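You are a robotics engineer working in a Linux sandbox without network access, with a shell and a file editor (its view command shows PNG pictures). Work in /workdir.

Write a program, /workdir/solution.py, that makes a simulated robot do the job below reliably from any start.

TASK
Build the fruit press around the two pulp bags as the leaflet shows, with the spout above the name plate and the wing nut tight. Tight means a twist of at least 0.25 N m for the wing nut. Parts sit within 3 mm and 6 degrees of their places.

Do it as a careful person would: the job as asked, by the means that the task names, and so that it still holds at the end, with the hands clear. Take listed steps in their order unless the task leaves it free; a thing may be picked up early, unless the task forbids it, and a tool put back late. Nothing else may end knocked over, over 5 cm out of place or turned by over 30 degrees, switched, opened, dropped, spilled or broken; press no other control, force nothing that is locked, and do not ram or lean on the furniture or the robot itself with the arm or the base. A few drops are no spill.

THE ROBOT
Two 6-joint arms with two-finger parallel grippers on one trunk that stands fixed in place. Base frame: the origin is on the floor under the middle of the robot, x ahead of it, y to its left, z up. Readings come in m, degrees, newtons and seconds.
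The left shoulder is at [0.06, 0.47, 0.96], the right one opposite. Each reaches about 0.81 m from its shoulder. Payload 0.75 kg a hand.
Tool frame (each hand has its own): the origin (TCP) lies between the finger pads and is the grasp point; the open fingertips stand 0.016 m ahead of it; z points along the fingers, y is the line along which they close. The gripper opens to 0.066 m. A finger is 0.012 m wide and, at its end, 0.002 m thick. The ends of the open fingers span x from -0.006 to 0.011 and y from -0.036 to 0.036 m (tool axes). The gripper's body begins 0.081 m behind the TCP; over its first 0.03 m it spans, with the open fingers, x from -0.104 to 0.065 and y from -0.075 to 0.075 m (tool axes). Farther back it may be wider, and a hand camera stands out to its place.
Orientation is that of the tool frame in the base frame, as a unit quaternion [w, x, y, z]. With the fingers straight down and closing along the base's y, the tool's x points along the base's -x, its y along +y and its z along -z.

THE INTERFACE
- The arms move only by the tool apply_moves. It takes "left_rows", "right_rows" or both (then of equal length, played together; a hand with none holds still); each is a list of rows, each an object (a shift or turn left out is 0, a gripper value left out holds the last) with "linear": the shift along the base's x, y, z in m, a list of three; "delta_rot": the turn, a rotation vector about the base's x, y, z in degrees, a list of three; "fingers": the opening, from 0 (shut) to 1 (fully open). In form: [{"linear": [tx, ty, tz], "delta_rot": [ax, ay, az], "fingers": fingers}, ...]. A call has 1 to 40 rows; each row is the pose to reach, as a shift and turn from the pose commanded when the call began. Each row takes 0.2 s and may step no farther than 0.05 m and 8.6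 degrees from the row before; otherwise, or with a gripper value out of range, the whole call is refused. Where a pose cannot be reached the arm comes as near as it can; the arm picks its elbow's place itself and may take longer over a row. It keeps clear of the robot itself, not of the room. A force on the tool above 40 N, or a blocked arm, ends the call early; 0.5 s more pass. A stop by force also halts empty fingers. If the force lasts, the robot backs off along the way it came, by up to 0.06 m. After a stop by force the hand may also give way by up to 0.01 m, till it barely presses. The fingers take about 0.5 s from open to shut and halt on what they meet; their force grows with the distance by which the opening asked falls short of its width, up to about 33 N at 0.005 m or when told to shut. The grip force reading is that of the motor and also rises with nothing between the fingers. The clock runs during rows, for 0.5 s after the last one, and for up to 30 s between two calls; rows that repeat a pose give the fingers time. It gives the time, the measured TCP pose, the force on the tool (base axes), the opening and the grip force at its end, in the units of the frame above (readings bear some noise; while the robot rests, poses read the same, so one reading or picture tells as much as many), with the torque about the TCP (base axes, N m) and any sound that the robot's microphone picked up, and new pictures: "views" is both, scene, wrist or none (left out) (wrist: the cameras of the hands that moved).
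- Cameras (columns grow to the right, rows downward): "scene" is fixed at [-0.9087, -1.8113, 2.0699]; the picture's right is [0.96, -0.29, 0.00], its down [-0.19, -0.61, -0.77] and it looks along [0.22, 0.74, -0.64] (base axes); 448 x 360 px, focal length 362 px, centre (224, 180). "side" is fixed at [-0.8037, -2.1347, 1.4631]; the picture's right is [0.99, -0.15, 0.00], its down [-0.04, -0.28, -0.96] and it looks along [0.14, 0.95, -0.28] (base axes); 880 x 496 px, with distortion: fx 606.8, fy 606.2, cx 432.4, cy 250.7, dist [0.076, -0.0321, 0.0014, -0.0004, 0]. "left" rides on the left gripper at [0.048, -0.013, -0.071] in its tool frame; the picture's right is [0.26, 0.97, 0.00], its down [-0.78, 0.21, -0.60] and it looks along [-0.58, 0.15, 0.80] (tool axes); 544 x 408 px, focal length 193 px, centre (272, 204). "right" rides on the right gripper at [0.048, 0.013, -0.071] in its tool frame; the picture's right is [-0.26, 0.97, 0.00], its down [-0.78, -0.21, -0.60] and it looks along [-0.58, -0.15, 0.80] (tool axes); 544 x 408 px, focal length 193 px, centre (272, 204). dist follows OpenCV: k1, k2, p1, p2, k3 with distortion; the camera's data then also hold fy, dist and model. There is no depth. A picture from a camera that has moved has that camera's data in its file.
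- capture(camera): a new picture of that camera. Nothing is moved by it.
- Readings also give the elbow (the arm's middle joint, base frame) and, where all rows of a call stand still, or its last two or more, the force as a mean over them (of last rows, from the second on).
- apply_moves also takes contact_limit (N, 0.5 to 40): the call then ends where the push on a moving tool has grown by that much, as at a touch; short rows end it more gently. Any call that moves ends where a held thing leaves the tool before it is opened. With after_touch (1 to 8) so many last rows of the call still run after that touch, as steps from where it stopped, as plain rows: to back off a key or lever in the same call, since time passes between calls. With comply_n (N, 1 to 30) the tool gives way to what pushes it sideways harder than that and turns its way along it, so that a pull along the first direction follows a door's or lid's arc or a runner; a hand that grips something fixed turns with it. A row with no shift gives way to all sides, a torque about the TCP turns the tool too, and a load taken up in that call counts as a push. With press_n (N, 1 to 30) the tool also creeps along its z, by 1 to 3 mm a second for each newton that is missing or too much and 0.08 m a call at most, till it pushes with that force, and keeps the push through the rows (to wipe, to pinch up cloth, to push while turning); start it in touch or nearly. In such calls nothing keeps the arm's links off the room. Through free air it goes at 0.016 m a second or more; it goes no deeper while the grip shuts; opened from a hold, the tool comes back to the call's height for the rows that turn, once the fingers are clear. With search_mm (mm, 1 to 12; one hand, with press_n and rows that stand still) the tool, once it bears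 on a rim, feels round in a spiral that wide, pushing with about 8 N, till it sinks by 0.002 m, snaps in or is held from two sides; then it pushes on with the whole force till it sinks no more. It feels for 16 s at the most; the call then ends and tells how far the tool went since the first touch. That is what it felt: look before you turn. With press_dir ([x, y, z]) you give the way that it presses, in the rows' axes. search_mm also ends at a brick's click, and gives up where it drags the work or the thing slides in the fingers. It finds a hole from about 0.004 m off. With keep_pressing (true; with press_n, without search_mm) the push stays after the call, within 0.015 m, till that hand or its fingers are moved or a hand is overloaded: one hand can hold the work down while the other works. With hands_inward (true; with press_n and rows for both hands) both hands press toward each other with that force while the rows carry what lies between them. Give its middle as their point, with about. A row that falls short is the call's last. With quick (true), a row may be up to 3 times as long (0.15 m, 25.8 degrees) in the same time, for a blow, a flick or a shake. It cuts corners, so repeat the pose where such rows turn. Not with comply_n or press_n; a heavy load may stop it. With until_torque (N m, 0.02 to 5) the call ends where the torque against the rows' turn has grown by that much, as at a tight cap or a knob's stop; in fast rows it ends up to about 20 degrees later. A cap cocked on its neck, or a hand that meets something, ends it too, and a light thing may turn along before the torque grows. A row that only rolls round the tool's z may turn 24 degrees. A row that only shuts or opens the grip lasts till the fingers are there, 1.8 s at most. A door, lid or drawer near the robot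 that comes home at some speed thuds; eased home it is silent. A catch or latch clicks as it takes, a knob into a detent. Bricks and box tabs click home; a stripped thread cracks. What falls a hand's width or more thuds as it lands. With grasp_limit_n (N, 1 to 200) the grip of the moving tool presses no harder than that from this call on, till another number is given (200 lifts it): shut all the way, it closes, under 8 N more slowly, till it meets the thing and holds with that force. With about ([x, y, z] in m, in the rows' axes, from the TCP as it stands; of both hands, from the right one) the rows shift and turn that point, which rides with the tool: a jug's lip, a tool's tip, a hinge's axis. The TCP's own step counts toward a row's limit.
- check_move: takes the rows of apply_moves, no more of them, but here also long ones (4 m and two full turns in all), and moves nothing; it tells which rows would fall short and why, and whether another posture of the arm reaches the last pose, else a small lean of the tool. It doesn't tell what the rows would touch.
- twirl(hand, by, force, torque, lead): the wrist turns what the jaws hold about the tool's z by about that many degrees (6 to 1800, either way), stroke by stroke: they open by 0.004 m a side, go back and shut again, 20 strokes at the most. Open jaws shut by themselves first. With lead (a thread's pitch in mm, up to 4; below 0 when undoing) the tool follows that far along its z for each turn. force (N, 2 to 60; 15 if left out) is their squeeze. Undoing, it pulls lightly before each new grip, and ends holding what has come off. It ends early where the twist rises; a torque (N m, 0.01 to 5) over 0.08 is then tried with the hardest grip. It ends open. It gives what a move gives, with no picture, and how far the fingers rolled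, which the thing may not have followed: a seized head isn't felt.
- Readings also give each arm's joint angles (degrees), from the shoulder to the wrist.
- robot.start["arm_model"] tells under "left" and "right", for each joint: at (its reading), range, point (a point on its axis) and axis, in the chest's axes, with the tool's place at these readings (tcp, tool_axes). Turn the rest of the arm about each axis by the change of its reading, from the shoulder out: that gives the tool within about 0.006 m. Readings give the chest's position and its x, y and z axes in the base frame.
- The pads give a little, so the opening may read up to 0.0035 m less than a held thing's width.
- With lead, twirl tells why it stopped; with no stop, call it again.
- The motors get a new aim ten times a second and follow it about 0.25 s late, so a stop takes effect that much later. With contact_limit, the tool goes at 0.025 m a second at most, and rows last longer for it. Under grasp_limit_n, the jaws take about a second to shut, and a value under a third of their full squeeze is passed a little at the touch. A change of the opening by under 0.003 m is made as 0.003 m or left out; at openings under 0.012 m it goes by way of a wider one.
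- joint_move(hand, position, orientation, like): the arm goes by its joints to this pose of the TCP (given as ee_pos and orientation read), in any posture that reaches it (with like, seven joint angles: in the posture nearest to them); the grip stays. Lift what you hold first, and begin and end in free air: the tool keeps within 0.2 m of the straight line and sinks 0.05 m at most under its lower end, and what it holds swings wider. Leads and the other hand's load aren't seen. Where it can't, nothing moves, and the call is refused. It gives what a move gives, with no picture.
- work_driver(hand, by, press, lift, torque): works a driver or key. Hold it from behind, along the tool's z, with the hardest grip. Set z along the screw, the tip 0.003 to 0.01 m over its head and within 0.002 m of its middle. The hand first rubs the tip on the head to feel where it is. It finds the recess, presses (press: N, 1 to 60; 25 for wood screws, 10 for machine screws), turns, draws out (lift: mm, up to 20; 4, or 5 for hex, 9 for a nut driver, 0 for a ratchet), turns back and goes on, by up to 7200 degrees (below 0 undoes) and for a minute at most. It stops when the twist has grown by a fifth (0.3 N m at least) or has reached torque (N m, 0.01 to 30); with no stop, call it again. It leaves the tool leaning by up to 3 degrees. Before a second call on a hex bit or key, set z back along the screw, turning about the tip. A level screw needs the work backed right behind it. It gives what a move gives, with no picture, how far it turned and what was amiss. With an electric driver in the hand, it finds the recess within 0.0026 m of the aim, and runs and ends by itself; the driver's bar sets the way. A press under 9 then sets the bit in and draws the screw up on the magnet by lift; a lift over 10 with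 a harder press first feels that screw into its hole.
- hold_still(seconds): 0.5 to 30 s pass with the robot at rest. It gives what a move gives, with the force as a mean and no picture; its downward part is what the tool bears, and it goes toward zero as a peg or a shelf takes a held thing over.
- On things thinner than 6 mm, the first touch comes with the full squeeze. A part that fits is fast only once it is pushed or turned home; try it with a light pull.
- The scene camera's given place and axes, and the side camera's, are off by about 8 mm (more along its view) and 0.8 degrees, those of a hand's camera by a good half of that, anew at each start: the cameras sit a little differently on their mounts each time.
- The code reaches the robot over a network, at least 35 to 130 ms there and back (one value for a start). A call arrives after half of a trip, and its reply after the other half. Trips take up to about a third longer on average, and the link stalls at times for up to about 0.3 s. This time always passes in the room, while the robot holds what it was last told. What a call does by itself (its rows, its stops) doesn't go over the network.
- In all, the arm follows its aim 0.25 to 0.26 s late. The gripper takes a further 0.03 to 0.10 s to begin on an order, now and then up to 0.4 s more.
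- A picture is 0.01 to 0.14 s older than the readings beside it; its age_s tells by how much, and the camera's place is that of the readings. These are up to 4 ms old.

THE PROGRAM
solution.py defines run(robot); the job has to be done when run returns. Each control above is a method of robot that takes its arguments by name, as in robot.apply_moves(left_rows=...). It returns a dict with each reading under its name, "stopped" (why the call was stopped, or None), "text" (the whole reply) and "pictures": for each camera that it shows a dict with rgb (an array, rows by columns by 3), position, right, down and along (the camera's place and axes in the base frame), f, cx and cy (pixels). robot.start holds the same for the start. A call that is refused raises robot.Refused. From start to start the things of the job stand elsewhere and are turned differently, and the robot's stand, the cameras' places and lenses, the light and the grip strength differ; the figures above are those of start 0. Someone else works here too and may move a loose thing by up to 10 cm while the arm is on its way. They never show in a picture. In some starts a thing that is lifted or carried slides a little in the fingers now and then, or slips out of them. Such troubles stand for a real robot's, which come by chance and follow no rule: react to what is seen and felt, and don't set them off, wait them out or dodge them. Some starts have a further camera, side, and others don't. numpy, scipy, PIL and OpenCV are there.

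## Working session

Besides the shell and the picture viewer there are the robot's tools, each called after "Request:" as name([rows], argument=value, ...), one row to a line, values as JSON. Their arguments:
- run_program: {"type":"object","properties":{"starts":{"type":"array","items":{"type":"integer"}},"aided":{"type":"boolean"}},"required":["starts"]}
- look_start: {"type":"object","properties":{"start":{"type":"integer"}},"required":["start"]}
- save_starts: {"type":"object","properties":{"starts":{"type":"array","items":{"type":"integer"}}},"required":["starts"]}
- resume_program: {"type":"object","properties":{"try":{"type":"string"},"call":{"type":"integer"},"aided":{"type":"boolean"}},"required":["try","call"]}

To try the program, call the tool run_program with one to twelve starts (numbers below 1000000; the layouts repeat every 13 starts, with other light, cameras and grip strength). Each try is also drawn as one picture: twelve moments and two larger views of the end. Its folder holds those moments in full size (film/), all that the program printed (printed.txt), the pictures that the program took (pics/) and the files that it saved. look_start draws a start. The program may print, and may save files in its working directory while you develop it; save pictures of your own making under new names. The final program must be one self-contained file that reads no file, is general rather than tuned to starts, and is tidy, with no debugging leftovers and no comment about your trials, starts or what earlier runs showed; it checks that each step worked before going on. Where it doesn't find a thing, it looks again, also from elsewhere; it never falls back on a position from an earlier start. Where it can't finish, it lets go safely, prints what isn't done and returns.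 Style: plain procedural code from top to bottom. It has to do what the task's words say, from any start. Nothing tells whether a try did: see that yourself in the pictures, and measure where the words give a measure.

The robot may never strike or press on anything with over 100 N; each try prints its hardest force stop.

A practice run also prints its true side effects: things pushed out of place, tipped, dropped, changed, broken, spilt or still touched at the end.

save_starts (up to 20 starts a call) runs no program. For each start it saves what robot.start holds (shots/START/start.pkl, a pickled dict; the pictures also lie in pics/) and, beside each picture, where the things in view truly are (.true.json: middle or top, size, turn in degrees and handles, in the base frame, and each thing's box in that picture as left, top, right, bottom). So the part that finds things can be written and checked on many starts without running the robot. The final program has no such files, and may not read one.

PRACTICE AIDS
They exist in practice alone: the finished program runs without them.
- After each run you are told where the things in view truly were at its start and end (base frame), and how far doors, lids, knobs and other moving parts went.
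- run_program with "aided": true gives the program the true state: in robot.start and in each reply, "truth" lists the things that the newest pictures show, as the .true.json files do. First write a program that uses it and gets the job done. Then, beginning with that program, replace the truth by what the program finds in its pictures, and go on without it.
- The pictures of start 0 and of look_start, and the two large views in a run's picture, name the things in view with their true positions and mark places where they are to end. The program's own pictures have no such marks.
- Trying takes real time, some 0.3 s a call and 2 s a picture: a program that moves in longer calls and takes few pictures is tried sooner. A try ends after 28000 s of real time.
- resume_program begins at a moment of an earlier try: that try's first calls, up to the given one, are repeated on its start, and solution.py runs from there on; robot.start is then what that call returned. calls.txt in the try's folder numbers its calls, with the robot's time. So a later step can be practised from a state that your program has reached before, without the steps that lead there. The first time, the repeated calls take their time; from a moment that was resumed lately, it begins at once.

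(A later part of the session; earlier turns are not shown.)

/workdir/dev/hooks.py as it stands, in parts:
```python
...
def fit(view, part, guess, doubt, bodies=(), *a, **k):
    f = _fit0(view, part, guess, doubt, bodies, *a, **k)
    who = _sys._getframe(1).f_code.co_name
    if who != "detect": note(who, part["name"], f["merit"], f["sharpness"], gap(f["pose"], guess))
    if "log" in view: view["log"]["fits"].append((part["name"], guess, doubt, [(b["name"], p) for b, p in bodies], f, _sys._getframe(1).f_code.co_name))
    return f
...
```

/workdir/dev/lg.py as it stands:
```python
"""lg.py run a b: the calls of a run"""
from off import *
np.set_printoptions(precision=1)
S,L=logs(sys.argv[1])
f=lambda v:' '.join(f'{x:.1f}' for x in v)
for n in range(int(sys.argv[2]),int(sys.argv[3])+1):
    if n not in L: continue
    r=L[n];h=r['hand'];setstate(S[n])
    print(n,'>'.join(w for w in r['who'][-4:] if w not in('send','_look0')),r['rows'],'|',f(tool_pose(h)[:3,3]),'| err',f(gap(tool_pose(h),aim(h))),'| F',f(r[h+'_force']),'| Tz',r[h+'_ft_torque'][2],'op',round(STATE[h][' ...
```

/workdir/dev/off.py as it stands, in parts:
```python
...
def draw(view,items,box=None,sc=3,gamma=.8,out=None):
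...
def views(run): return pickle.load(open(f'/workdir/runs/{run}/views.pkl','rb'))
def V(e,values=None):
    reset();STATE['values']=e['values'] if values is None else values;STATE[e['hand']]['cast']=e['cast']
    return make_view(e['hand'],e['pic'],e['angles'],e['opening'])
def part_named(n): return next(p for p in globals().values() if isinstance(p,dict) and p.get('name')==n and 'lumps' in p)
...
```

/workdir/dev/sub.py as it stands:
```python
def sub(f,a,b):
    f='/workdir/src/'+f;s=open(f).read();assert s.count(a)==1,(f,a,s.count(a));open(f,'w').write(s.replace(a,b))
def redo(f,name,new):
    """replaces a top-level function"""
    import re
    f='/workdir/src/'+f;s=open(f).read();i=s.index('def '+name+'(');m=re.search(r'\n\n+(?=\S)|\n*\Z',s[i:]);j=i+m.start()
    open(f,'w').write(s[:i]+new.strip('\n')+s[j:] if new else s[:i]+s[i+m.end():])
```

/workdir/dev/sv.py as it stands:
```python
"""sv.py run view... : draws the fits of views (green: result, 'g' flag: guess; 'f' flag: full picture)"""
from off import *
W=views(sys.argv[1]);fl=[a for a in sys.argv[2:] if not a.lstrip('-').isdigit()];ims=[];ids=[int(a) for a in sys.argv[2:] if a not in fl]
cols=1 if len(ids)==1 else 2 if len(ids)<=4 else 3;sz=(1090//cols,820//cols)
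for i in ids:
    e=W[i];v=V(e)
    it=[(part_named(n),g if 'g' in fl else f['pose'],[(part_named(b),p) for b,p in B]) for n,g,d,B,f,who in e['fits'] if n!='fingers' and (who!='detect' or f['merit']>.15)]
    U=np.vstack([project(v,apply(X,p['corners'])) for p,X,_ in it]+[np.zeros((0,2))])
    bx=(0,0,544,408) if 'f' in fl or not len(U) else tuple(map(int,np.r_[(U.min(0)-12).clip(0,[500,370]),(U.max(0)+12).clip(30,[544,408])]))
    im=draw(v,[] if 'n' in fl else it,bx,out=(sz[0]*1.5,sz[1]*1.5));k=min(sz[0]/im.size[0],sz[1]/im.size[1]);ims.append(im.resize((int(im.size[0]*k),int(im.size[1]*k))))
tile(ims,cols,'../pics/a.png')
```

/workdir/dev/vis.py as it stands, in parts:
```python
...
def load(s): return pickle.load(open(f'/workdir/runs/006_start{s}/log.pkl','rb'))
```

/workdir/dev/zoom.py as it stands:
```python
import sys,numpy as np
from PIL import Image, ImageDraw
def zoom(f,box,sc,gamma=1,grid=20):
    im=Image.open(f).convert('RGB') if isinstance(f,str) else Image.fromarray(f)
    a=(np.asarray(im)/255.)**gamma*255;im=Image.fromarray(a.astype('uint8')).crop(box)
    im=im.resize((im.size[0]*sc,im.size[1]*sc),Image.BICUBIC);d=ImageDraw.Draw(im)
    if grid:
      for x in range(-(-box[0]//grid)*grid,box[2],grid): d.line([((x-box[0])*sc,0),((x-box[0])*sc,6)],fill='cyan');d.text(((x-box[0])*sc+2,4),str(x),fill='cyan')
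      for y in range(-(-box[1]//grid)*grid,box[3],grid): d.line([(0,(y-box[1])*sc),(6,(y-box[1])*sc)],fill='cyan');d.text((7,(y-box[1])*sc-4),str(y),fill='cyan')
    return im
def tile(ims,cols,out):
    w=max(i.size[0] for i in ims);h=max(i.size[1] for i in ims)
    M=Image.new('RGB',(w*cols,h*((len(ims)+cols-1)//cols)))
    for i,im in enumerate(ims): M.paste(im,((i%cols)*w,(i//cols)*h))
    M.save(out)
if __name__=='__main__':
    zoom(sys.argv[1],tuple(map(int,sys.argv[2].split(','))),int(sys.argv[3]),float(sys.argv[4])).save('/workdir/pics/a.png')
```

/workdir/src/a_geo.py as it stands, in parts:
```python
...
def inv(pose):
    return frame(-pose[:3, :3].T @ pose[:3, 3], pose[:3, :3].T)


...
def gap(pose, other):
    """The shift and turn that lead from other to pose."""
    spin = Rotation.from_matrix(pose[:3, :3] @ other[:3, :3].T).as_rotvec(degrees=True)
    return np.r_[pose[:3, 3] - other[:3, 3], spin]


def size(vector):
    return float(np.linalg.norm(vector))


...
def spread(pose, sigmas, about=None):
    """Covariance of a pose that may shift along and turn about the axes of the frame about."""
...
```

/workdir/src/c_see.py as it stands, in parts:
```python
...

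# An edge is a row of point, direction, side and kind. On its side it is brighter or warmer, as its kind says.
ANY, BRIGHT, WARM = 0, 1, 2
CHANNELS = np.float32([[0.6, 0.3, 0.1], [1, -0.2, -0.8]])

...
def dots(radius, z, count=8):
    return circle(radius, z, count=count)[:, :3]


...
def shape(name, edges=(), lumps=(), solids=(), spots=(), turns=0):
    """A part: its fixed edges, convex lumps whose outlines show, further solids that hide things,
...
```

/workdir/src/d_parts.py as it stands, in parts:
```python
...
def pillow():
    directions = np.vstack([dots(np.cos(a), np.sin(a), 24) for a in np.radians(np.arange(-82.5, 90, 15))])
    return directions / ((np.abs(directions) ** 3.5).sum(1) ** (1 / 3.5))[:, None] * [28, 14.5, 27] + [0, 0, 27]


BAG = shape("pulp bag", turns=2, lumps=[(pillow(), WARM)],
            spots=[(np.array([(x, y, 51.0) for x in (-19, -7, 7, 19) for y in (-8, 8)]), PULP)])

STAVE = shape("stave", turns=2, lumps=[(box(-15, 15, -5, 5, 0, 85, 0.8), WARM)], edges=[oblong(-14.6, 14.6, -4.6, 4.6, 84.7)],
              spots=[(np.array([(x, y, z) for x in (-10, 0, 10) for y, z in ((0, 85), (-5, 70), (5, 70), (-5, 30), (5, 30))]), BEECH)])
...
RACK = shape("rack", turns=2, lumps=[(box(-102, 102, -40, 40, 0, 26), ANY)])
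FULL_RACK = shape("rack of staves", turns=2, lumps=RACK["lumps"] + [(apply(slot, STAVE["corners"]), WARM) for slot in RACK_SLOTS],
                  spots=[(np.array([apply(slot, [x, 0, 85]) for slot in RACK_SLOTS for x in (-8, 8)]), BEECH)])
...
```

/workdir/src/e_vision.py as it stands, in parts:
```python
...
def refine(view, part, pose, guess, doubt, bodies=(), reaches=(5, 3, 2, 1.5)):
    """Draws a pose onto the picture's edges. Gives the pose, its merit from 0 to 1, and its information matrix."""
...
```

```bash
cd /workdir && cut -c1-150 runs/015_start0/notes.txt | sed 's/  */ /g' | grep -v "sight_load\|sight_press"; tail -3 runs/015_start0/calls.txt | cut -c1-100
```

```text
[280 v0] sight_rack rack of staves 0.46 0.53 [ 0.4 -0.3 0. -0.1 -0.1 0. ]
[280 v0] sight_rack rack of staves 0.71 0.72 [ 0.1 -0.1 -0. -0.1 -0.1 -0. ]
[280 v0] sight_rack rack of staves 0.46 0.54 [ 0.1 -0.1 -0.1 -0.1 -0.1 -0. ]
[282 v1] sight_loose stave 0.68 0.70 [-0.8 1. 0.7 -0.1 -0. -0.6]
[300 v3] miss [ 1.4 -2.8 1.6 -0.1 -1. -0.2]
[305 v4] miss [ 0.1 -0.2 -0.8 -0.1 0.2 -0.1]
[307 v4] down 0 [-1. -0.6 -0.4 0. 0.1 0. ]
[309 v4] down 0 [-0.5 -0.7 0.5 -0.2 -0.1 -0.1]
[312 v5] leave stave 0.36 0.43 [-0.2 -0.5 -0.1 -0. -0.1 -0.2]
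[312 v5] SITS stave [-0.4 -1. 0.5 -0.2 -0.1 -0.1] [-0.2 -0.5 -0.1 -0. -0.1 -0.2]
[312 v5] CHECKPOINT st5 time 863.20
[316 v6] sight_loose stave 0.64 0.67 [0.5 1.4 0.4 0.1 0. 1.2]
[335 v8] miss [ 1.9 0.6 1.2 0.8 -1.1 0.2]
[340 v9] miss [-1.4 -5.8 1.7 -4.6 1. 0. ]
[346 v10] miss [-0. 3.9 1. 2.8 -0.7 0.3]
[351 v11] miss [-1.2 -5.7 2. -4.8 0.8 -0.1]
[353 v11] down 0 [-0.5 1.8 7.3 0.5 -0.7 0. ]
[355 v11] down 1.50 [ 1.1 0.2 7. 0.5 -0.3 -0.4]
[357 v11] down 3 [ 1.6 -0.4 6.8 0.6 -0.5 -0.2]
[359 v11] down 4.50 [ 0.2 0.1 5.8 0.1 -0.4 -0.4]
[359 v11] MISHAP the stave does not go down
[368 v12] miss [ -2.6 -13.1 -0.3 -9.4 2.5 -0.3]
[374 v13] miss [ 5.9 3.2 1. -2. 0.5 0. ]
[380 v14] miss [ 5.5 2.6 3.7 -5.5 1.4 0. ]
[386 v15] miss [ 5.8 2.1 3.8 -11.7 4. 0.3]
[388 v15] down 0 [-14.4 -22.8 6.7 10.3 -3.9 -0.2]
[390 v15] down 1.50 [-15.8 -22.4 5.3 9.8 -3.3 -0.4]
[392 v15] down 3 [-17.1 -22.4 1.4 9.7 -3.2 -0.1]
[394 v15] down 0 [-16. -21.4 1.5 9.9 -3.2 0. ]
[397 v16] leave stave 0.25 0.29 [-5.8 2.1 3.5 0.4 -1. 1. ]
[397 v16] SITS stave [-11.2 -6.5 0.8 9.9 -3.2 0. ] [-5.8 2.1 3.5 0.4 -1. 1. ]
[397 v16] CHECKPOINT st6 time 1081.40
[400 v16] STOPPED stopped in row 15 (right hand): the arm was blocked (hand on something outside); the commanded pose is now the measured one
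[400 v16] MISHAP stopped in row 15 (right hand): the arm was blocked (hand on something outside); the commanded pose is now the measured one
[406 v17] find_press base 0.62 0.70 [ 0. 0. -0.8 -0.1 -0. -1.2]
[408 v18] sight_loose stave 0.62 0.63 [ 1.3 1.4 0.6 -0.1 0. -0.1]
[423 v20] miss [0.4 1.6 1.1 0.3 0.3 1. ]
[425 v21] miss [ 0.2 0.4 0.5 0.3 0.3 -0. ]
[427 v21] down 0 [-0.7 0.5 -0.3 0. 0.1 -0.2]
[429 v21] down 0 [-0.8 0.1 -0.1 -0. 0.1 -0.2]
[432 v22] leave stave 0.50 0.55 [-0.5 -0.3 -1. -0.4 -1.3 -1. ]
[432 v22] SITS stave [-1. 0.1 -0.1 -0. 0.1 -0.2] [-0.5 -0.3 -1. -0.4 -1.3 -1. ]
[432 v22] CHECKPOINT st4 time 1171.00
[435 v23] sight_loose stave 0.55 0.56 [ 0.2 1.4 0.6 -0. 0. 1.2]
[451 v25] miss [-0.5 -0.1 0.4 -0. -0.4 0. ]
[453 v25] down 0 [ 0.5 0. 4.4 0.2 0. -0.1]
[455 v25] down 1.50 [ 1.8 0. 2.4 0.5 -0. -0. ]
[457 v25] down 0 [ 1.3 0.3 0.3 0.3 -0. 0. ]
[460 v26] leave stave 0.38 0.40 [ 0.9 0.5 -1.1 -0.8 0.7 -0.4]
[460 v26] SITS stave [ 1.3 0.7 0.3 0.3 -0. 0. ] [ 0.9 0.5 -1.1 -0.8 0.7 -0.4]
[460 v26] CHECKPOINT st7 time 1253.30
[464 v27] sight_loose stave 0.76 0.78 [ 1.7 1.6 0.1 -0. 0. 0.5]
[482 v29] miss [ 0.5 0.5 0.7 0.7 0.3 -1.5]
[486 v30] miss [-0.3 -0.7 0.3 -0.1 0.3 -0.3]
[488 v31] miss [-0.1 -0.1 0. -0. -0.1 0.2]
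[490 v31] down 0 [-0.4 0.7 0.2 0.2 0. 0.3]
[492 v31] down 0 [-0.2 0.5 0.5 0.1 -0. 0.1]
[495 v32] leave stave 0.55 0.57 [-0.5 0.6 -1.5 -0.2 -0.3 -0.3]
[495 v32] SITS stave [-0.2 0.6 0.5 0.1 -0. 0.1] [-0.5 0.6 -1.5 -0.2 -0.3 -0.3]
[495 v32] CHECKPOINT st3 time 1348.50
[498 v33] sight_loose stave 0.74 0.76 [ 0.1 0.6 0.3 -0.1 0. 0.6]
[513 v35] miss [-0.7 0.3 -0.2 0. -0.5 0.2]
[518 v36] miss [-0.3 -0.3 0.2 0. 0.2 0.2]
[520 v36] down 0 [ 0.4 -0.9 -0.6 -0.3 0.3 0.1]
[522 v36] down 0 [ 0.5 -1.3 -0.5 -0.1 0.2 -0.2]
[525 v37] leave stave 0.40 0.44 [ 0.1 -1.1 -2. -0. -0.2 -0.2]
[525 v37] SITS stave [ 0.1 -1.5 -0.6 -0.1 0.2 -0.2] [ 0.1 -1.1 -2. -0. -0.2 -0.2]
[525 v37] CHECKPOINT st0 time 1430.20
[529 v38] sight_loose stave 0.76 0.80 [ 0.7 0.8 0. -0. -0. 0.4]
[547 v40] miss [ 1.1 -1.3 0.2 0.3 -0.3 -0.6]
[549 v41] miss [-0.3 -0.2 0.3 0.1 -0.1 -0.2]
[551 v41] down 0 [-0.6 0.4 -0. -0.1 0.1 0.2]
[553 v41] down 0 [-0.3 0.3 -0.1 -0.2 0.2 -0. ]
[556 v42] leave stave 0.58 0.61 [-0.6 0.8 -2.8 -0.7 0.4 0.4]
[556 v42] SITS stave [-0.6 -0.1 -0.1 -0.2 0.2 -0. ] [-0.6 0.8 -2.8 -0.7 0.4 0.4]
[556 v42] CHECKPOINT st2 time 1513.40
[558 v43] sight_loose stave 0.76 0.77 [-1.5 0.3 -0. -0. -0. 0.6]
[577 v45] miss [-1.6 -0.2 -0.4 0.1 -0.4 -0.3]
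[582 v46] miss [-0. -0.3 -0.3 -0.2 0.1 0.1]
[584 v46] down 0 [ 1.2 -0.5 0.2 -0. -0. 0.2]
[586 v46] down 0 [ 0.3 0.3 -0.3 0. 0. 0.3]
[589 v47] leave stave 0.55 0.56 [ 0.3 0.5 -1.4 -0.6 1. -0.8]
[589 v47] SITS stave [ 0.2 0.4 -0.3 0. 0. 0.3] [ 0.3 0.5 -1.4 -0.6 1. -0.8]
[589 v47] CHECKPOINT st1 time 1604.00
[598 v50] sight_loose hoop 0.66 0.67 [-0.1 0.1 0.5 -0.1 -0.2 -0. ]
[614 v52] miss [ 0.8 1.3 2.4 -0.6 0.1 0.1]
[619 v53] miss [-0.4 -1.1 1.5 -0.2 0.1 0.7]
[621 v54] miss [ 0.5 -0.6 -0.6 0. -0.1 0.4]
[623 v54] down 0 [ 0.3 -0.6 2.7 -0.3 -0.2 0.4]
[626 v55] leave hoop 0.73 0.76 [ 0.6 -0.8 -0.1 0.1 0.1 -0. ]
[626 v55] SITS hoop [ 0.7 -0.8 7.9 -0.3 -0.2 0.4] [ 0.6 -0.8 -0.1 0.1 0.1 -0. ]
[626 v55] CHECKPOINT hoop time 1708.00
[626 v55] real 633.66 cpu 25.03
624 1703.5 s apply_moves
625 1707.3 s apply_moves
626 1708.0 s apply_moves
```

```bash
cd /workdir/dev && python lg.py 015_start0 327 346 1 | cut -c1-210; python lg.py 015_start0 386 388 1 | cut -c1-210; python sv.py 015_start0 8 9 16 55 f
```

```text
327 fetch>travel>move 22 | 444.9 -134.8 994.7 | err -0.0 -3.8 6.1 0.1 -0.1 0.2 | F -6.6 -7.4 -3.1 | Tz 0.11 op 28.8 | dq -0.3 -0.8 0.3 0.0 0.3 -0.5 q [44 35 50 -7 96 92]
328 fetch>travel>move 22 | 361.2 -79.6 903.5 | err 3.7 -2.2 10.9 0.6 -0.6 -0.3 | F 0.2 -0.4 1.6 | Tz 0.05 op 28.8 | dq -0.4 -1.1 -0.2 -0.2 0.4 -0.2 q [ 56  47  48  -9 102 159]
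329 fetch>travel>move 3 | 361.0 -79.6 903.2 | err 0.3 -2.6 2.6 -0.3 0.1 -0.4 | F -1.0 -1.9 -1.2 | Tz -0.03 op 28.8 | dq -0.2 -0.3 0.2 -0.0 0.5 0.2 q [ 56  47  48  -9 102 159]
330 line_up>settle>move 6 | 361.3 -78.8 891.5 | err 0.6 -1.7 0.9 0.1 0.0 -0.2 | F -3.1 -4.3 -1.4 | Tz -0.01 op 28.8 | dq -0.2 -0.4 0.6 0.1 -0.3 0.0 q [ 56  47  50  -9 100 159]
331 line_up>settle>shake 13 | 359.9 -77.0 890.2 | err -0.8 0.1 -0.4 -0.2 0.2 -0.3 | F -0.3 0.3 -1.0 | Tz -0.04 op 28.8 | dq 0.0 0.2 -0.3 0.1 0.4 0.2 q [ 56  48  49  -9 101 159]
332 line_up>settle>shake 13 | 361.1 -76.8 890.2 | err 0.4 0.3 -0.5 0.2 -0.2 0.2 | F 1.2 2.1 -1.2 | Tz -0.01 op 28.8 | dq 0.0 -0.1 0.3 -0.1 -0.4 -0.1 q [ 56  48  49  -9 100 159]
333 line_up>settle>shake 13 | 361.6 -77.0 892.1 | err 0.9 0.1 1.5 0.1 -0.1 0.0 | F 1.1 1.0 -1.2 | Tz -0.04 op 28.8 | dq -0.1 -0.1 -0.2 -0.1 0.1 -0.1 q [ 56  48  49  -9 100 159]
334 line_up>settle>shake 13 | 359.8 -77.6 890.3 | err -0.9 -0.5 -0.3 -0.4 0.3 -0.0 | F 0.0 -0.1 -1.5 | Tz -0.02 op 28.8 | dq 0.0 0.2 -0.2 0.0 0.5 0.0 q [ 56  48  49  -9 101 159]
335 mount_stave>line_up>look>look 1 | 359.8 -77.5 890.4 | err -0.9 -0.4 -0.2 -0.4 0.1 0.1 | F 0.1 0.7 -1.0 | Tz -0.01 op 28.8 | dq 0.1 0.1 -0.1 -0.1 0.3 -0.0 q [ 56  48  49  -9 101 159]
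336 line_up>settle>shake 13 | 359.9 -78.0 890.7 | err -0.1 0.1 -1.1 -0.0 0.1 0.1 | F 1.2 1.6 -1.1 | Tz -0.06 op 28.8 | dq 0.0 0.1 -0.0 0.0 -0.0 -0.1 q [ 56  46  51  -9  99 159]
337 line_up>settle>shake 13 | 360.4 -77.6 891.6 | err 0.4 0.5 -0.2 0.2 -0.0 -0.0 | F 2.0 1.6 -2.4 | Tz -0.01 op 28.8 | dq -0.0 0.0 -0.1 0.1 -0.1 -0.0 q [ 56  46  51  -9  98 159]
338 line_up>settle>shake 13 | 360.6 -77.8 892.2 | err 0.6 0.3 0.4 0.0 -0.0 -0.1 | F 0.4 0.5 -0.6 | Tz 0.06 op 28.8 | dq -0.0 0.2 -0.4 0.0 0.2 0.0 q [ 56  46  51 -10  99 159]
339 line_up>settle>shake 13 | 359.8 -78.6 890.6 | err -0.2 -0.5 -1.2 -0.1 -0.1 0.1 | F 0.0 -0.2 -1.5 | Tz 0.01 op 28.8 | dq 0.0 -0.0 0.3 -0.1 -0.2 0.0 q [ 56  46  52 -10  98 159]
340 mount_stave>line_up>look>look 1 | 359.8 -78.6 890.7 | err -0.2 -0.5 -1.1 0.1 -0.1 -0.0 | F 1.0 0.3 -1.6 | Tz -0.02 op 28.8 | dq -0.0 -0.2 0.6 -0.0 -0.5 0.1 q [ 56  46  52 -10  98 159]
341 line_up>settle>move 5 | 358.9 -76.9 896.6 | err -1.1 0.3 4.5 0.3 -0.4 0.2 | F -4.2 -6.2 -0.8 | Tz 0.0 op 28.8 | dq 0.2 -0.8 0.6 -0.1 -0.2 0.0 q [ 57  50  44 -11 106 159]
342 line_up>settle>shake 13 | 358.7 -75.7 895.7 | err -1.3 1.5 3.5 0.3 -0.0 0.1 | F -5.5 -8.6 -1.5 | Tz 0.07 op 28.8 | dq 0.2 -0.3 -0.2 0.2 0.2 -0.0 q [ 57  51  44 -11 106 159]
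343 line_up>settle>shake 13 | 359.6 -76.5 889.4 | err -0.3 0.7 -2.8 0.2 0.1 0.1 | F 4.8 7.4 0.5 | Tz -0.01 op 28.8 | dq 0.0 0.1 0.3 0.2 -0.5 -0.0 q [ 57  51  44 -11 105 159]
344 line_up>settle>shake 13 | 359.8 -77.0 890.6 | err -0.2 0.2 -1.6 -0.1 0.2 0.0 | F -1.8 -2.8 -1.9 | Tz 0.01 op 28.8 | dq 0.0 0.3 -0.2 0.1 0.1 -0.0 q [ 57  51  43 -11 106 159]
345 line_up>settle>shake 13 | 360.2 -77.4 890.3 | err 0.3 -0.2 -1.8 -0.1 -0.1 0.2 | F 3.8 8.1 -0.9 | Tz -0.07 op 28.8 | dq 0.0 0.0 0.3 -0.1 -0.3 -0.1 q [ 57  51  44 -11 106 159]
346 mount_stave>line_up>look>look 1 | 360.2 -77.5 890.3 | err 0.3 -0.3 -1.8 -0.1 -0.1 0.2 | F 4.9 8.5 -0.2 | Tz -0.02 op 28.8 | dq 0.0 0.0 0.3 -0.1 -0.3 -0.1 q [ 57  51  44 -11 106 159]
386 mount_stave>line_up>look>look 1 | 349.4 -91.9 885.2 | err 0.3 0.3 -1.8 2.8 -1.2 -0.5 | F 0.6 -0.4 3.0 | Tz 0.05 op 28.8 | dq -0.2 -8.9 16.8 3.6 -10.4 4.8 q [ 58  63  28 -18 125 157]
387 mount_stave>work_down>move 13 | 348.5 -93.0 885.2 | err 8.7 14.5 10.2 11.2 -3.8 -0.4 | F 4.0 5.4 3.9 | Tz 0.1 op 28.8 | dq -0.7 -12.2 17.0 7.8 -15.3 7.4 q [ 58  63  28 -18 125 157]
388 mount_stave>work_down>shake 13 | 346.7 -95.1 884.2 | err 6.9 12.4 9.3 10.3 -3.9 -0.2 | F 6.2 8.7 6.5 | Tz -0.06 op 28.8 | dq -0.5 -12.8 18.7 7.4 -15.8 7.6 q [ 58  62  29 -18 125 157]
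```

View /workdir/pics/a.png

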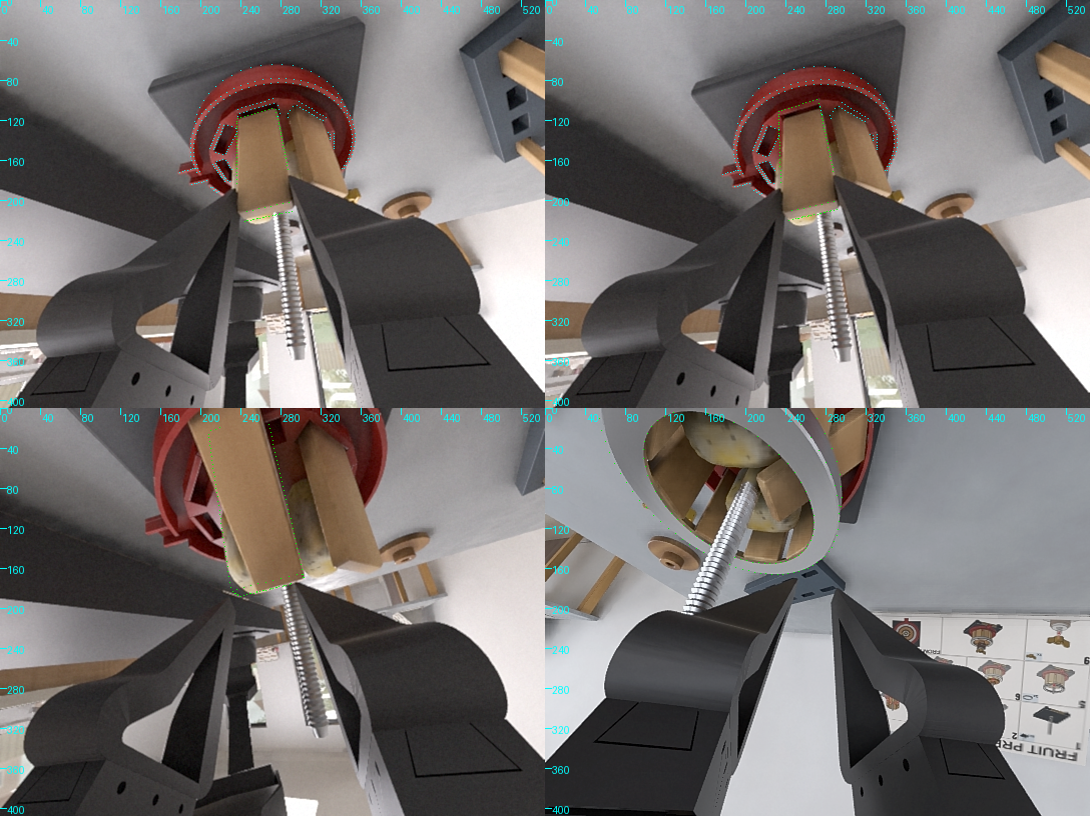

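```bash
cd /workdir && sed 's/  */ /g' runs/015_start0/notes.txt | grep "sight_load\|sight_press" | head -32 | cut -c1-100
```

```text
[290 v2] sight_load stave 0.65 0.69 [-0.4 0.9 0.4 0.5 0.7 0.2]
[300 v3] sight_load stave 0.42 0.53 [-1.2 0.5 -0.3 0.3 0.8 -0. ]
[300 v3] sight_press pan 0.33 0.81 [-1. -2.7 1.2 -0.1 -0.1 -0.2]
[305 v4] sight_load stave 0.37 0.47 [-0.1 -0. -0.4 0.1 -0.2 -0. ]
[305 v4] sight_press pan 0.33 0.81 [ 0.3 -0.2 0.3 -0.1 -0.1 -0.1]
[325 v7] sight_load stave 0.71 0.77 [-0.3 -0.3 0.5 -0.3 0.3 -0.2]
[335 v8] sight_load stave 0.28 0.37 [-1.1 0.4 -1. -0.5 1. -0.1]
[335 v8] sight_press pan 0.57 0.81 [-0.2 -0. 0.1 -0.1 -0.1 0.2]
[340 v9] sight_load stave 0.30 0.41 [ 1.2 6.1 -0.7 4.5 -0.9 -0.1]
[340 v9] sight_press pan 0.53 0.80 [-0.2 0. -0.1 -0. -0.1 -0.1]
[346 v10] sight_load stave 0.31 0.44 [-1.1 -4.2 0.7 -2.8 0.8 -0. ]
[346 v10] sight_press pan 0.50 0.81 [-0.4 -0.7 -0.1 -0. -0.1 0.4]
[351 v11] sight_load stave 0.30 0.43 [ 1.4 6.2 -0.8 4.8 -1. 0.1]
[351 v11] sight_press pan 0.50 0.79 [-0.1 0. 0.2 -0.1 -0.1 -0. ]
[368 v12] sight_load stave 0.40 0.53 [ 2.8 11.8 1. 9.2 -2.3 -0.1]
[368 v12] sight_press pan 0.49 0.76 [ 0.8 -0. -0. -0.1 -0.1 -0.3]
[374 v13] sight_load stave 0.33 0.52 [ 0.6 2.5 0.1 1.9 -0.5 0.1]
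[374 v13] sight_press pan 0.51 0.80 [-0.4 -0. -0.1 -0. -0.2 0.2]
[380 v14] sight_load stave 0.35 0.54 [ 1.6 6.7 0.4 4.8 -1.1 0.1]
[380 v14] sight_press pan 0.55 0.81 [ 0.2 0.1 0. -0.1 -0.2 0.1]
[386 v15] sight_load stave 0.36 0.49 [ 3.6 12.1 0.9 8.8 -2.8 0.1]
[386 v15] sight_press pan 0.58 0.83 [-0.3 -0.2 -0.2 -0. -0.2 -0.1]
[417 v19] sight_load stave 0.70 0.73 [-0.8 1.1 0.3 0.9 0.4 -0. ]
[423 v20] sight_load stave 0.58 0.65 [ 0.1 -0.2 -0. -0.2 -0.3 0.2]
[423 v20] sight_press pan 0.28 0.77 [ 0.4 -0.2 0.9 0. -0. 1.1]
[425 v21] sight_load stave 0.57 0.64 [-0.2 -0. -0.3 -0.2 -0.3 0. ]
[425 v21] sight_press pan 0.27 0.77 [ 0.3 -0.1 -0.1 -0. -0. 0.2]
[442 v24] sight_load stave 0.61 0.64 [ 0.6 1.6 1.4 0.6 0.5 -0.1]
[451 v25] sight_load stave 0.45 0.49 [-0.8 -0.2 -0.1 -0.1 0.4 -0.2]
[451 v25] sight_press pan 0.39 0.69 [-0.7 0.5 0.1 0. -0.1 -0.1]
[473 v28] sight_load stave 0.79 0.84 [-1.3 -0.5 0.4 -0. 1. -0.1]
[482 v29] sight_load stave 0.58 0.62 [-0. -0.7 -0.2 -0.6 -0.1 0.3]
```

```bash
cd /workdir/dev && cat > k1.py <<'P'
from off import *
import off
def trial(run,ids,name,ref):
    W=views(run);part=part_named(name)
    e=W[ref];v=V(e);f=[x for x in e['fits'] if x[0]==name][0]
    r=fit(v,part,f[1],f[2],[(part_named(b),p) for b,p in f[3]]);held=inv(v['tool'])@r['pose'];out=[f"{r['merit']:.2f}"]
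    for i in ids:
        e=W[i];v=V(e);n,g,d,B,f,who=[x for x in e['fits'] if x[0]==name][0]
        g=v['tool']@held;r=fit(v,part,g,d,[(part_named(b),p) for b,p in B])
        out.append(f"{r['merit']:.2f}/{r['sharpness']:.2f} {size(gap(r['pose'],g)[:3]):.1f}")
    print(name,' | '.join(out))
for ch in ([1,-.2,-.8],[0,1.5,-1.5],[-.3,1.8,-1.5],[.15,1.3,-1.45],[0,1.6,-1.45]):
    off.CHANNELS[1]=ch;print(ch)
    trial('015_start0',[3,4],'stave',2);trial('015_start0',[8,9,10,11,12,13],'stave',7);trial('015_start0',[20,21],'stave',19);trial('015_start0',[45,46],'stave',44)
    trial('014_start0',[17,18],'pulp bag',16);trial('014_start0',[24],'pulp bag',23)
P
python k1.py
```

```text
[1, -0.2, -0.8]
stave 0.65 | 0.42/0.53 1.3 | 0.37/0.46 1.3
stave 0.71 | 0.28/0.37 1.5 | 0.28/0.40 6.7 | 0.31/0.44 2.7 | 0.26/0.36 2.0 | 0.40/0.53 20.6 | 0.23/0.34 7.8
stave 0.70 | 0.58/0.65 0.3 | 0.57/0.64 0.4
stave 0.79 | 0.60/0.65 0.4 | 0.59/0.63 0.4
pulp bag 0.38 | 0.25/0.42 0.1 | 0.24/0.42 0.1
pulp bag 0.37 | 0.32/0.44 0.4
[0, 1.5, -1.5]
stave 0.62 | 0.45/0.56 0.8 | 0.42/0.52 0.8
stave 0.71 | 0.35/0.46 1.2 | 0.36/0.49 1.3 | 0.38/0.54 2.7 | 0.37/0.51 1.9 | 0.50/0.67 21.5 | 0.24/0.37 18.9
stave 0.69 | 0.55/0.61 0.8 | 0.55/0.61 0.6
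stave 0.77 | 0.57/0.62 0.8 | 0.57/0.62 0.8
pulp bag 0.38 | 0.35/0.54 0.2 | 0.34/0.53 0.2
pulp bag 0.37 | 0.40/0.55 0.2
[-0.3, 1.8, -1.5]
stave 0.60 | 0.44/0.54 0.6 | 0.41/0.51 0.6
stave 0.68 | 0.34/0.46 1.1 | 0.34/0.48 1.1 | 0.36/0.52 2.7 | 0.36/0.49 2.0 | 0.47/0.64 21.6 | 0.21/0.32 17.2
stave 0.67 | 0.50/0.56 0.9 | 0.50/0.56 0.7
stave 0.74 | 0.55/0.60 0.9 | 0.54/0.58 0.9
pulp bag 0.38 | 0.35/0.53 0.2 | 0.35/0.53 0.2
pulp bag 0.37 | 0.41/0.57 0.2
[0.15, 1.3, -1.45]
stave 0.63 | 0.46/0.57 0.9 | 0.42/0.53 0.9
stave 0.72 | 0.34/0.46 1.2 | 0.36/0.50 1.4 | 0.37/0.54 2.6 | 0.37/0.51 1.9 | 0.51/0.69 21.3 | 0.24/0.37 18.6
stave 0.69 | 0.55/0.61 0.7 | 0.56/0.63 0.6
stave 0.78 | 0.60/0.64 0.7 | 0.59/0.63 0.8
pulp bag 0.38 | 0.35/0.53 0.2 | 0.35/0.53 0.3
pulp bag 0.37 | 0.39/0.54 0.2
[0, 1.6, -1.45]
stave 0.59 | 0.49/0.62 1.0 | 0.44/0.54 1.2
stave 0.64 | 0.40/0.54 1.1 | 0.40/0.55 1.1 | 0.44/0.64 2.5 | 0.43/0.59 1.9 | 0.55/0.74 21.2 | 0.26/0.38 16.6
stave 0.63 | 0.65/0.72 0.7 | 0.63/0.70 0.5
stave 0.69 | 0.61/0.66 0.8 | 0.63/0.68 0.9
pulp bag 0.37 | 0.38/0.57 0.3 | 0.37/0.57 0.1
pulp bag 0.38 | 0.45/0.62 0.2
```

```bash
cd /workdir/dev && python - <<'P'
from sub import *
sub('c_see.py','''# An edge is a row of point, direction, side and kind. On its side it is brighter or warmer, as its kind says.
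ANY, BRIGHT, WARM = 0, 1, 2
CHANNELS = np.float32([[0.6, 0.3, 0.1], [1, -0.2, -0.8]])''','''# An edge is a row of point, direction, side and kind. On its side it is brighter, warmer or yellower, as its kind says.
ANY, BRIGHT, WARM, GOLDEN = range(4)
CHANNELS = np.float32([[0.6, 0.3, 0.1], [1, -0.2, -0.8], [0, 1.6, -1.5]])''')
sub('d_parts.py','(pillow(), WARM)','(pillow(), GOLDEN)')
sub('d_parts.py','85, 0.8), WARM)','85, 0.8), GOLDEN)')
sub('d_parts.py','STAVE["corners"]), WARM)','STAVE["corners"]), GOLDEN)')
P
cat > k2.py <<'P'
from off import *
W=views('014_start0');ims=[]
for i in (15,19,22,25):
    e=W[i];v=V(e);n,g,d,B,f,who=[x for x in e['fits'] if x[0]=='pulp bag'][0]
    B=[(part_named(b),p) for b,p in B]
    r=fit(v,BAG,g,spread(g,[4,4,.7,1,1,4]),B);print(i,r['merit'],r['sharpness'],r['pose'][:3,3],gap(r['pose'],g))
    ims.append(draw(v,[(BAG,r['pose'],B)],out=(520,400)))
tile(ims,2,'../pics/a.png')
P
python k2.py
```

```text
15 0.4388797272049658 0.5682695531763807 [628.91 366.34 755.46] [-4.62 -0.92  0.68 -0.12 -0.44  0.39]
19 0.4555934029424674 0.5420378050813183 [ 371.82 -134.77  797.48] [ 3.23 -1.61 -0.12 -0.01  0.02  2.32]
22 0.4178922350209572 0.5760984726570653 [631.06 426.03 755.64] [-3.66 -0.98  0.76 -0.38 -0.38  0.23]
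25 0.3972893193884773 0.4951397732030051 [ 325.02 -125.71  798.04] [-2.28 -3.02  0.46  0.04 -0.15  2.55]
```

View /workdir/pics/a.png

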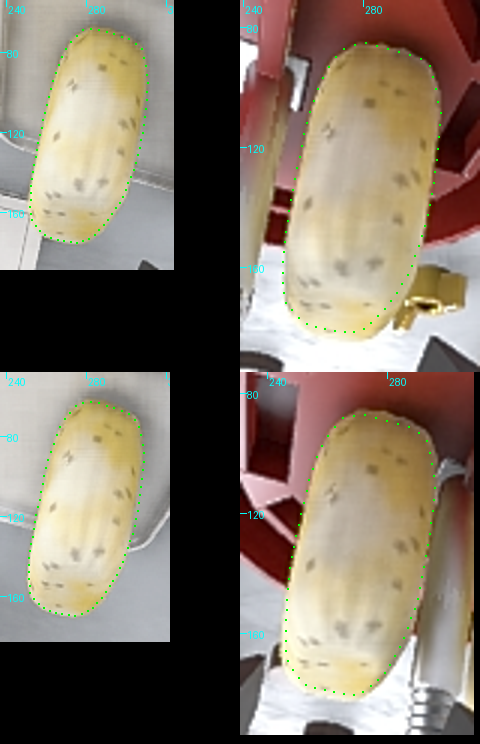

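```bash
cd /workdir/dev && cat > k3.py <<'P'
from off import *
W=views('014_start0');D=[]
for i in (14,15,16,17,19,21,22,23,24,25):
    e=W[i];v=V(e);n,g,d,B,f,who=[x for x in e['fits'] if x[0]=='pulp bag'][0]
    B=[(part_named(b),p) for b,p in B if b!='pulp bag'];D.append((v,fit(v,BAG,f['pose'],spread(g,[3,3,.7,1,1,3]),B)['pose'],B))
def mk(p,a,b,c):
    dirs=np.vstack([dots(np.cos(t),np.sin(t),24) for t in np.radians(np.arange(-82.5,90,15))])
    return dict(BAG,**shape('x',turns=2,lumps=[(dirs/((np.abs(dirs)**p).sum(1)**(1/p))[:,None]*[a,b,c]+[0,0,c],GOLDEN)]))
for par in [(3.5,28,14.5,27),(4,28,14.5,27),(4.5,28,14.5,27),(4,28,14,27),(4,29,14.5,27),(3.5,29,14.5,28),(3.5,30,14.5,27),(3,30,15,29),(4,28,15,27),(5,28,14,27)]:
    P=mk(*par);R=[refine(v,P,g,g,spread(g,[2,2,.7,1,1,2]),B) for v,g,B in D]
    print(par,np.round(np.mean([r['sharpness'] for r in R]),3),np.array([r['sharpness'] for r in R]),(R[1]['pose']-R[0]['pose'])[:2,3],(R[6]['pose']-R[5]['pose'])[:2,3])
P
python k3.py
```

```text
(3.5, 28, 14.5, 27) 0.627 [0.7  0.61 0.61 0.56 0.58 0.74 0.63 0.61 0.59 0.63] [-4.78 -0.11] [-4.32  0.14]
(4, 28, 14.5, 27) 0.587 [0.66 0.6  0.58 0.55 0.54 0.65 0.6  0.56 0.54 0.59] [-3.47 -0.05] [-3.15  0.21]
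(4.5, 28, 14.5, 27) 0.497 [0.55 0.45 0.51 0.48 0.5  0.54 0.44 0.5  0.53 0.47] [-2.73  0.09] [-2.56  0.25]
(4, 28, 14, 27) 0.662 [0.7  0.64 0.69 0.64 0.62 0.71 0.64 0.69 0.62 0.69] [-3.59  0.06] [-2.94  0.07]
(4, 29, 14.5, 27) 0.538 [0.52 0.53 0.58 0.54 0.52 0.5  0.52 0.56 0.54 0.57] [-2.26 -0.01] [-1.76  0.12]
(3.5, 29, 14.5, 28) 0.543 [0.62 0.55 0.55 0.49 0.54 0.6  0.54 0.54 0.48 0.53] [-3.46 -0.19] [-2.82  0.01]
(3.5, 30, 14.5, 27) 0.594 [0.6  0.59 0.6  0.56 0.58 0.57 0.6  0.6  0.59 0.65] [-2.06 -0.26] [-1.42 -0.08]
(3, 30, 15, 29) 0.421 [0.6  0.42 0.38 0.34 0.41 0.58 0.41 0.37 0.32 0.38] [-3.8  -0.78] [-3.04 -0.52]
(4, 28, 15, 27) 0.509 [0.5  0.53 0.52 0.52 0.46 0.5  0.52 0.51 0.57 0.45] [-3.45  0.17] [-3.11  0.37]
(5, 28, 14, 27) 0.532 [0.52 0.52 0.63 0.57 0.47 0.51 0.47 0.59 0.57 0.47] [-2.35 -0.24] [-1.87 -0.16]
```

```bash
cd /workdir/dev && sed -i 's/^for par in .*/for par in [(4,30,14,27),(4,30,13.5,27),(3.5,30,14,27),(3.5,31,14,27),(4,30,14,28),(4.5,29,13.5,27),(4,30,13,27),(4,31,13.5,27),(3.5,31,13.5,28),(4,30,13.5,28),(4.5,30,13.5,27)]:/' k3.py && python k3.py; python - <<'P'
import json,glob
for f in sorted(glob.glob('/workdir/shots/*/pics/*scene.true.json'))[:13]:
    d=json.load(open(f));d=d if isinstance(d,list) else next(v for v in d.values() if isinstance(v,list))
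    print([t.get('size') for t in d if 'bag' in str(t.get('name'))][:1],end=' ')
P
```

```text
(4, 30, 14, 27) 0.586 [0.54 0.57 0.68 0.6  0.54 0.52 0.56 0.66 0.61 0.59] [-0.62 -0.25] [-0.02 -0.13]
(4, 30, 13.5, 27) 0.563 [0.45 0.57 0.63 0.62 0.5  0.45 0.56 0.65 0.6  0.58] [-1.49 -0.47] [-0.77 -0.43]
(3.5, 30, 14, 27) 0.617 [0.57 0.65 0.63 0.62 0.62 0.54 0.62 0.64 0.61 0.67] [-2.22  0.09] [-1.52  0.01]
(3.5, 31, 14, 27) 0.582 [0.42 0.59 0.62 0.61 0.6  0.53 0.58 0.63 0.6  0.64] [-2.71 -0.07] [ 0.16 -0.07]
(4, 30, 14, 28) 0.529 [0.53 0.6  0.56 0.45 0.52 0.52 0.57 0.54 0.45 0.54] [-0.55 -0.15] [0.09 0.06]
(4.5, 29, 13.5, 27) 0.56 [0.46 0.58 0.63 0.6  0.48 0.44 0.56 0.66 0.61 0.58] [-1.91 -0.63] [-1.18 -0.34]
(4, 30, 13, 27) 0.455 [0.28 0.51 0.51 0.5  0.46 0.31 0.5  0.54 0.49 0.46] [-1.74 -0.67] [-1.26 -1.36]
(4, 31, 13.5, 27) 0.54 [0.37 0.57 0.61 0.6  0.49 0.41 0.55 0.64 0.58 0.58] [-4.43 -0.67] [-3.91 -0.21]
(3.5, 31, 13.5, 28) 0.484 [0.37 0.55 0.5  0.48 0.49 0.32 0.53 0.52 0.49 0.58] [-5.9  -0.89] [-2.56 -0.64]
(4, 30, 13.5, 28) 0.523 [0.5  0.63 0.53 0.47 0.48 0.48 0.59 0.52 0.45 0.6 ] [-1.51 -0.48] [-0.83 -0.36]
(4.5, 30, 13.5, 27) 0.546 [0.44 0.59 0.6  0.58 0.47 0.43 0.55 0.63 0.6  0.58] [-0.32 -0.73] [ 0.4 -0.4]
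[[0.056, 0.029, 0.054]] [[0.056, 0.029, 0.054]] [[0.056, 0.029, 0.054]] [[0.056, 0.029, 0.054]] [[0.056, 0.029, 0.054]] [[0.056, 0.029, 0.054]] [[0.056, 0.029, 0.054]] [[0.056, 0.029, 0.054]] [[0.056, 0.029, 0.054]] [[0.056, 0.029, 0.054]] [[0.056, 0.029, 0.054]] [[0.056, 0.029, 0.054]] [[0.056, 0.029, 0.054]] 
```

```bash
cd /workdir/dev && sed -i 's/^def mk(p,a,b,c):/def mk(p,q,a,b,c):/; s/dirs\/((np.abs(dirs)\*\*p).sum(1)\*\*(1\/p))/dirs\/np.linalg.norm([np.linalg.norm(dirs[:,::2],p,axis=1),dirs[:,1]],q,axis=0)/; s/^for par in .*/for par in [(4,4,29,14,27),(6,3,28,14.5,27),(6,3,28,14,27),(5,3.5,28,14,27),(8,2.5,28,14.5,27),(5,3,28.5,14.3,27),(6,3.5,28,14,27),(4.5,3.5,28.5,14,27)]:/' k3.py && python k3.py
```

```text
(4, 4, 29, 14, 27) 0.608 [0.56 0.58 0.69 0.62 0.6  0.55 0.56 0.66 0.62 0.64] [-2.15 -0.08] [-1.55 -0.06]
(6, 3, 28, 14.5, 27) 0.563 [0.6  0.57 0.52 0.51 0.55 0.61 0.59 0.53 0.5  0.65] [-3.53  0.03] [-2.56  0.16]
(6, 3, 28, 14, 27) 0.477 [0.48 0.5  0.45 0.41 0.48 0.5  0.52 0.46 0.41 0.56] [-3.73  0.24] [-2.9   0.26]
(5, 3.5, 28, 14, 27) 0.615 [0.68 0.59 0.62 0.6  0.54 0.69 0.59 0.63 0.58 0.64] [-3.59  0.02] [-2.87  0.13]
(8, 2.5, 28, 14.5, 27) 0.384 [0.33 0.44 0.31 0.3  0.43 0.35 0.44 0.36 0.35 0.52] [-4.56  0.22] [-3.97  0.35]
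(5, 3, 28.5, 14.3, 27) 0.545 [0.58 0.54 0.47 0.5  0.55 0.61 0.55 0.51 0.5  0.63] [-3.47  0.24] [-2.65  0.35]
(6, 3.5, 28, 14, 27) 0.572 [0.58 0.6  0.56 0.55 0.52 0.59 0.59 0.56 0.55 0.63] [-2.98 -0.1 ] [-2.27 -0.04]
(4.5, 3.5, 28.5, 14, 27) 0.622 [0.66 0.59 0.63 0.62 0.56 0.66 0.6  0.64 0.6  0.65] [-3.36  0.05] [-2.56  0.09]
```

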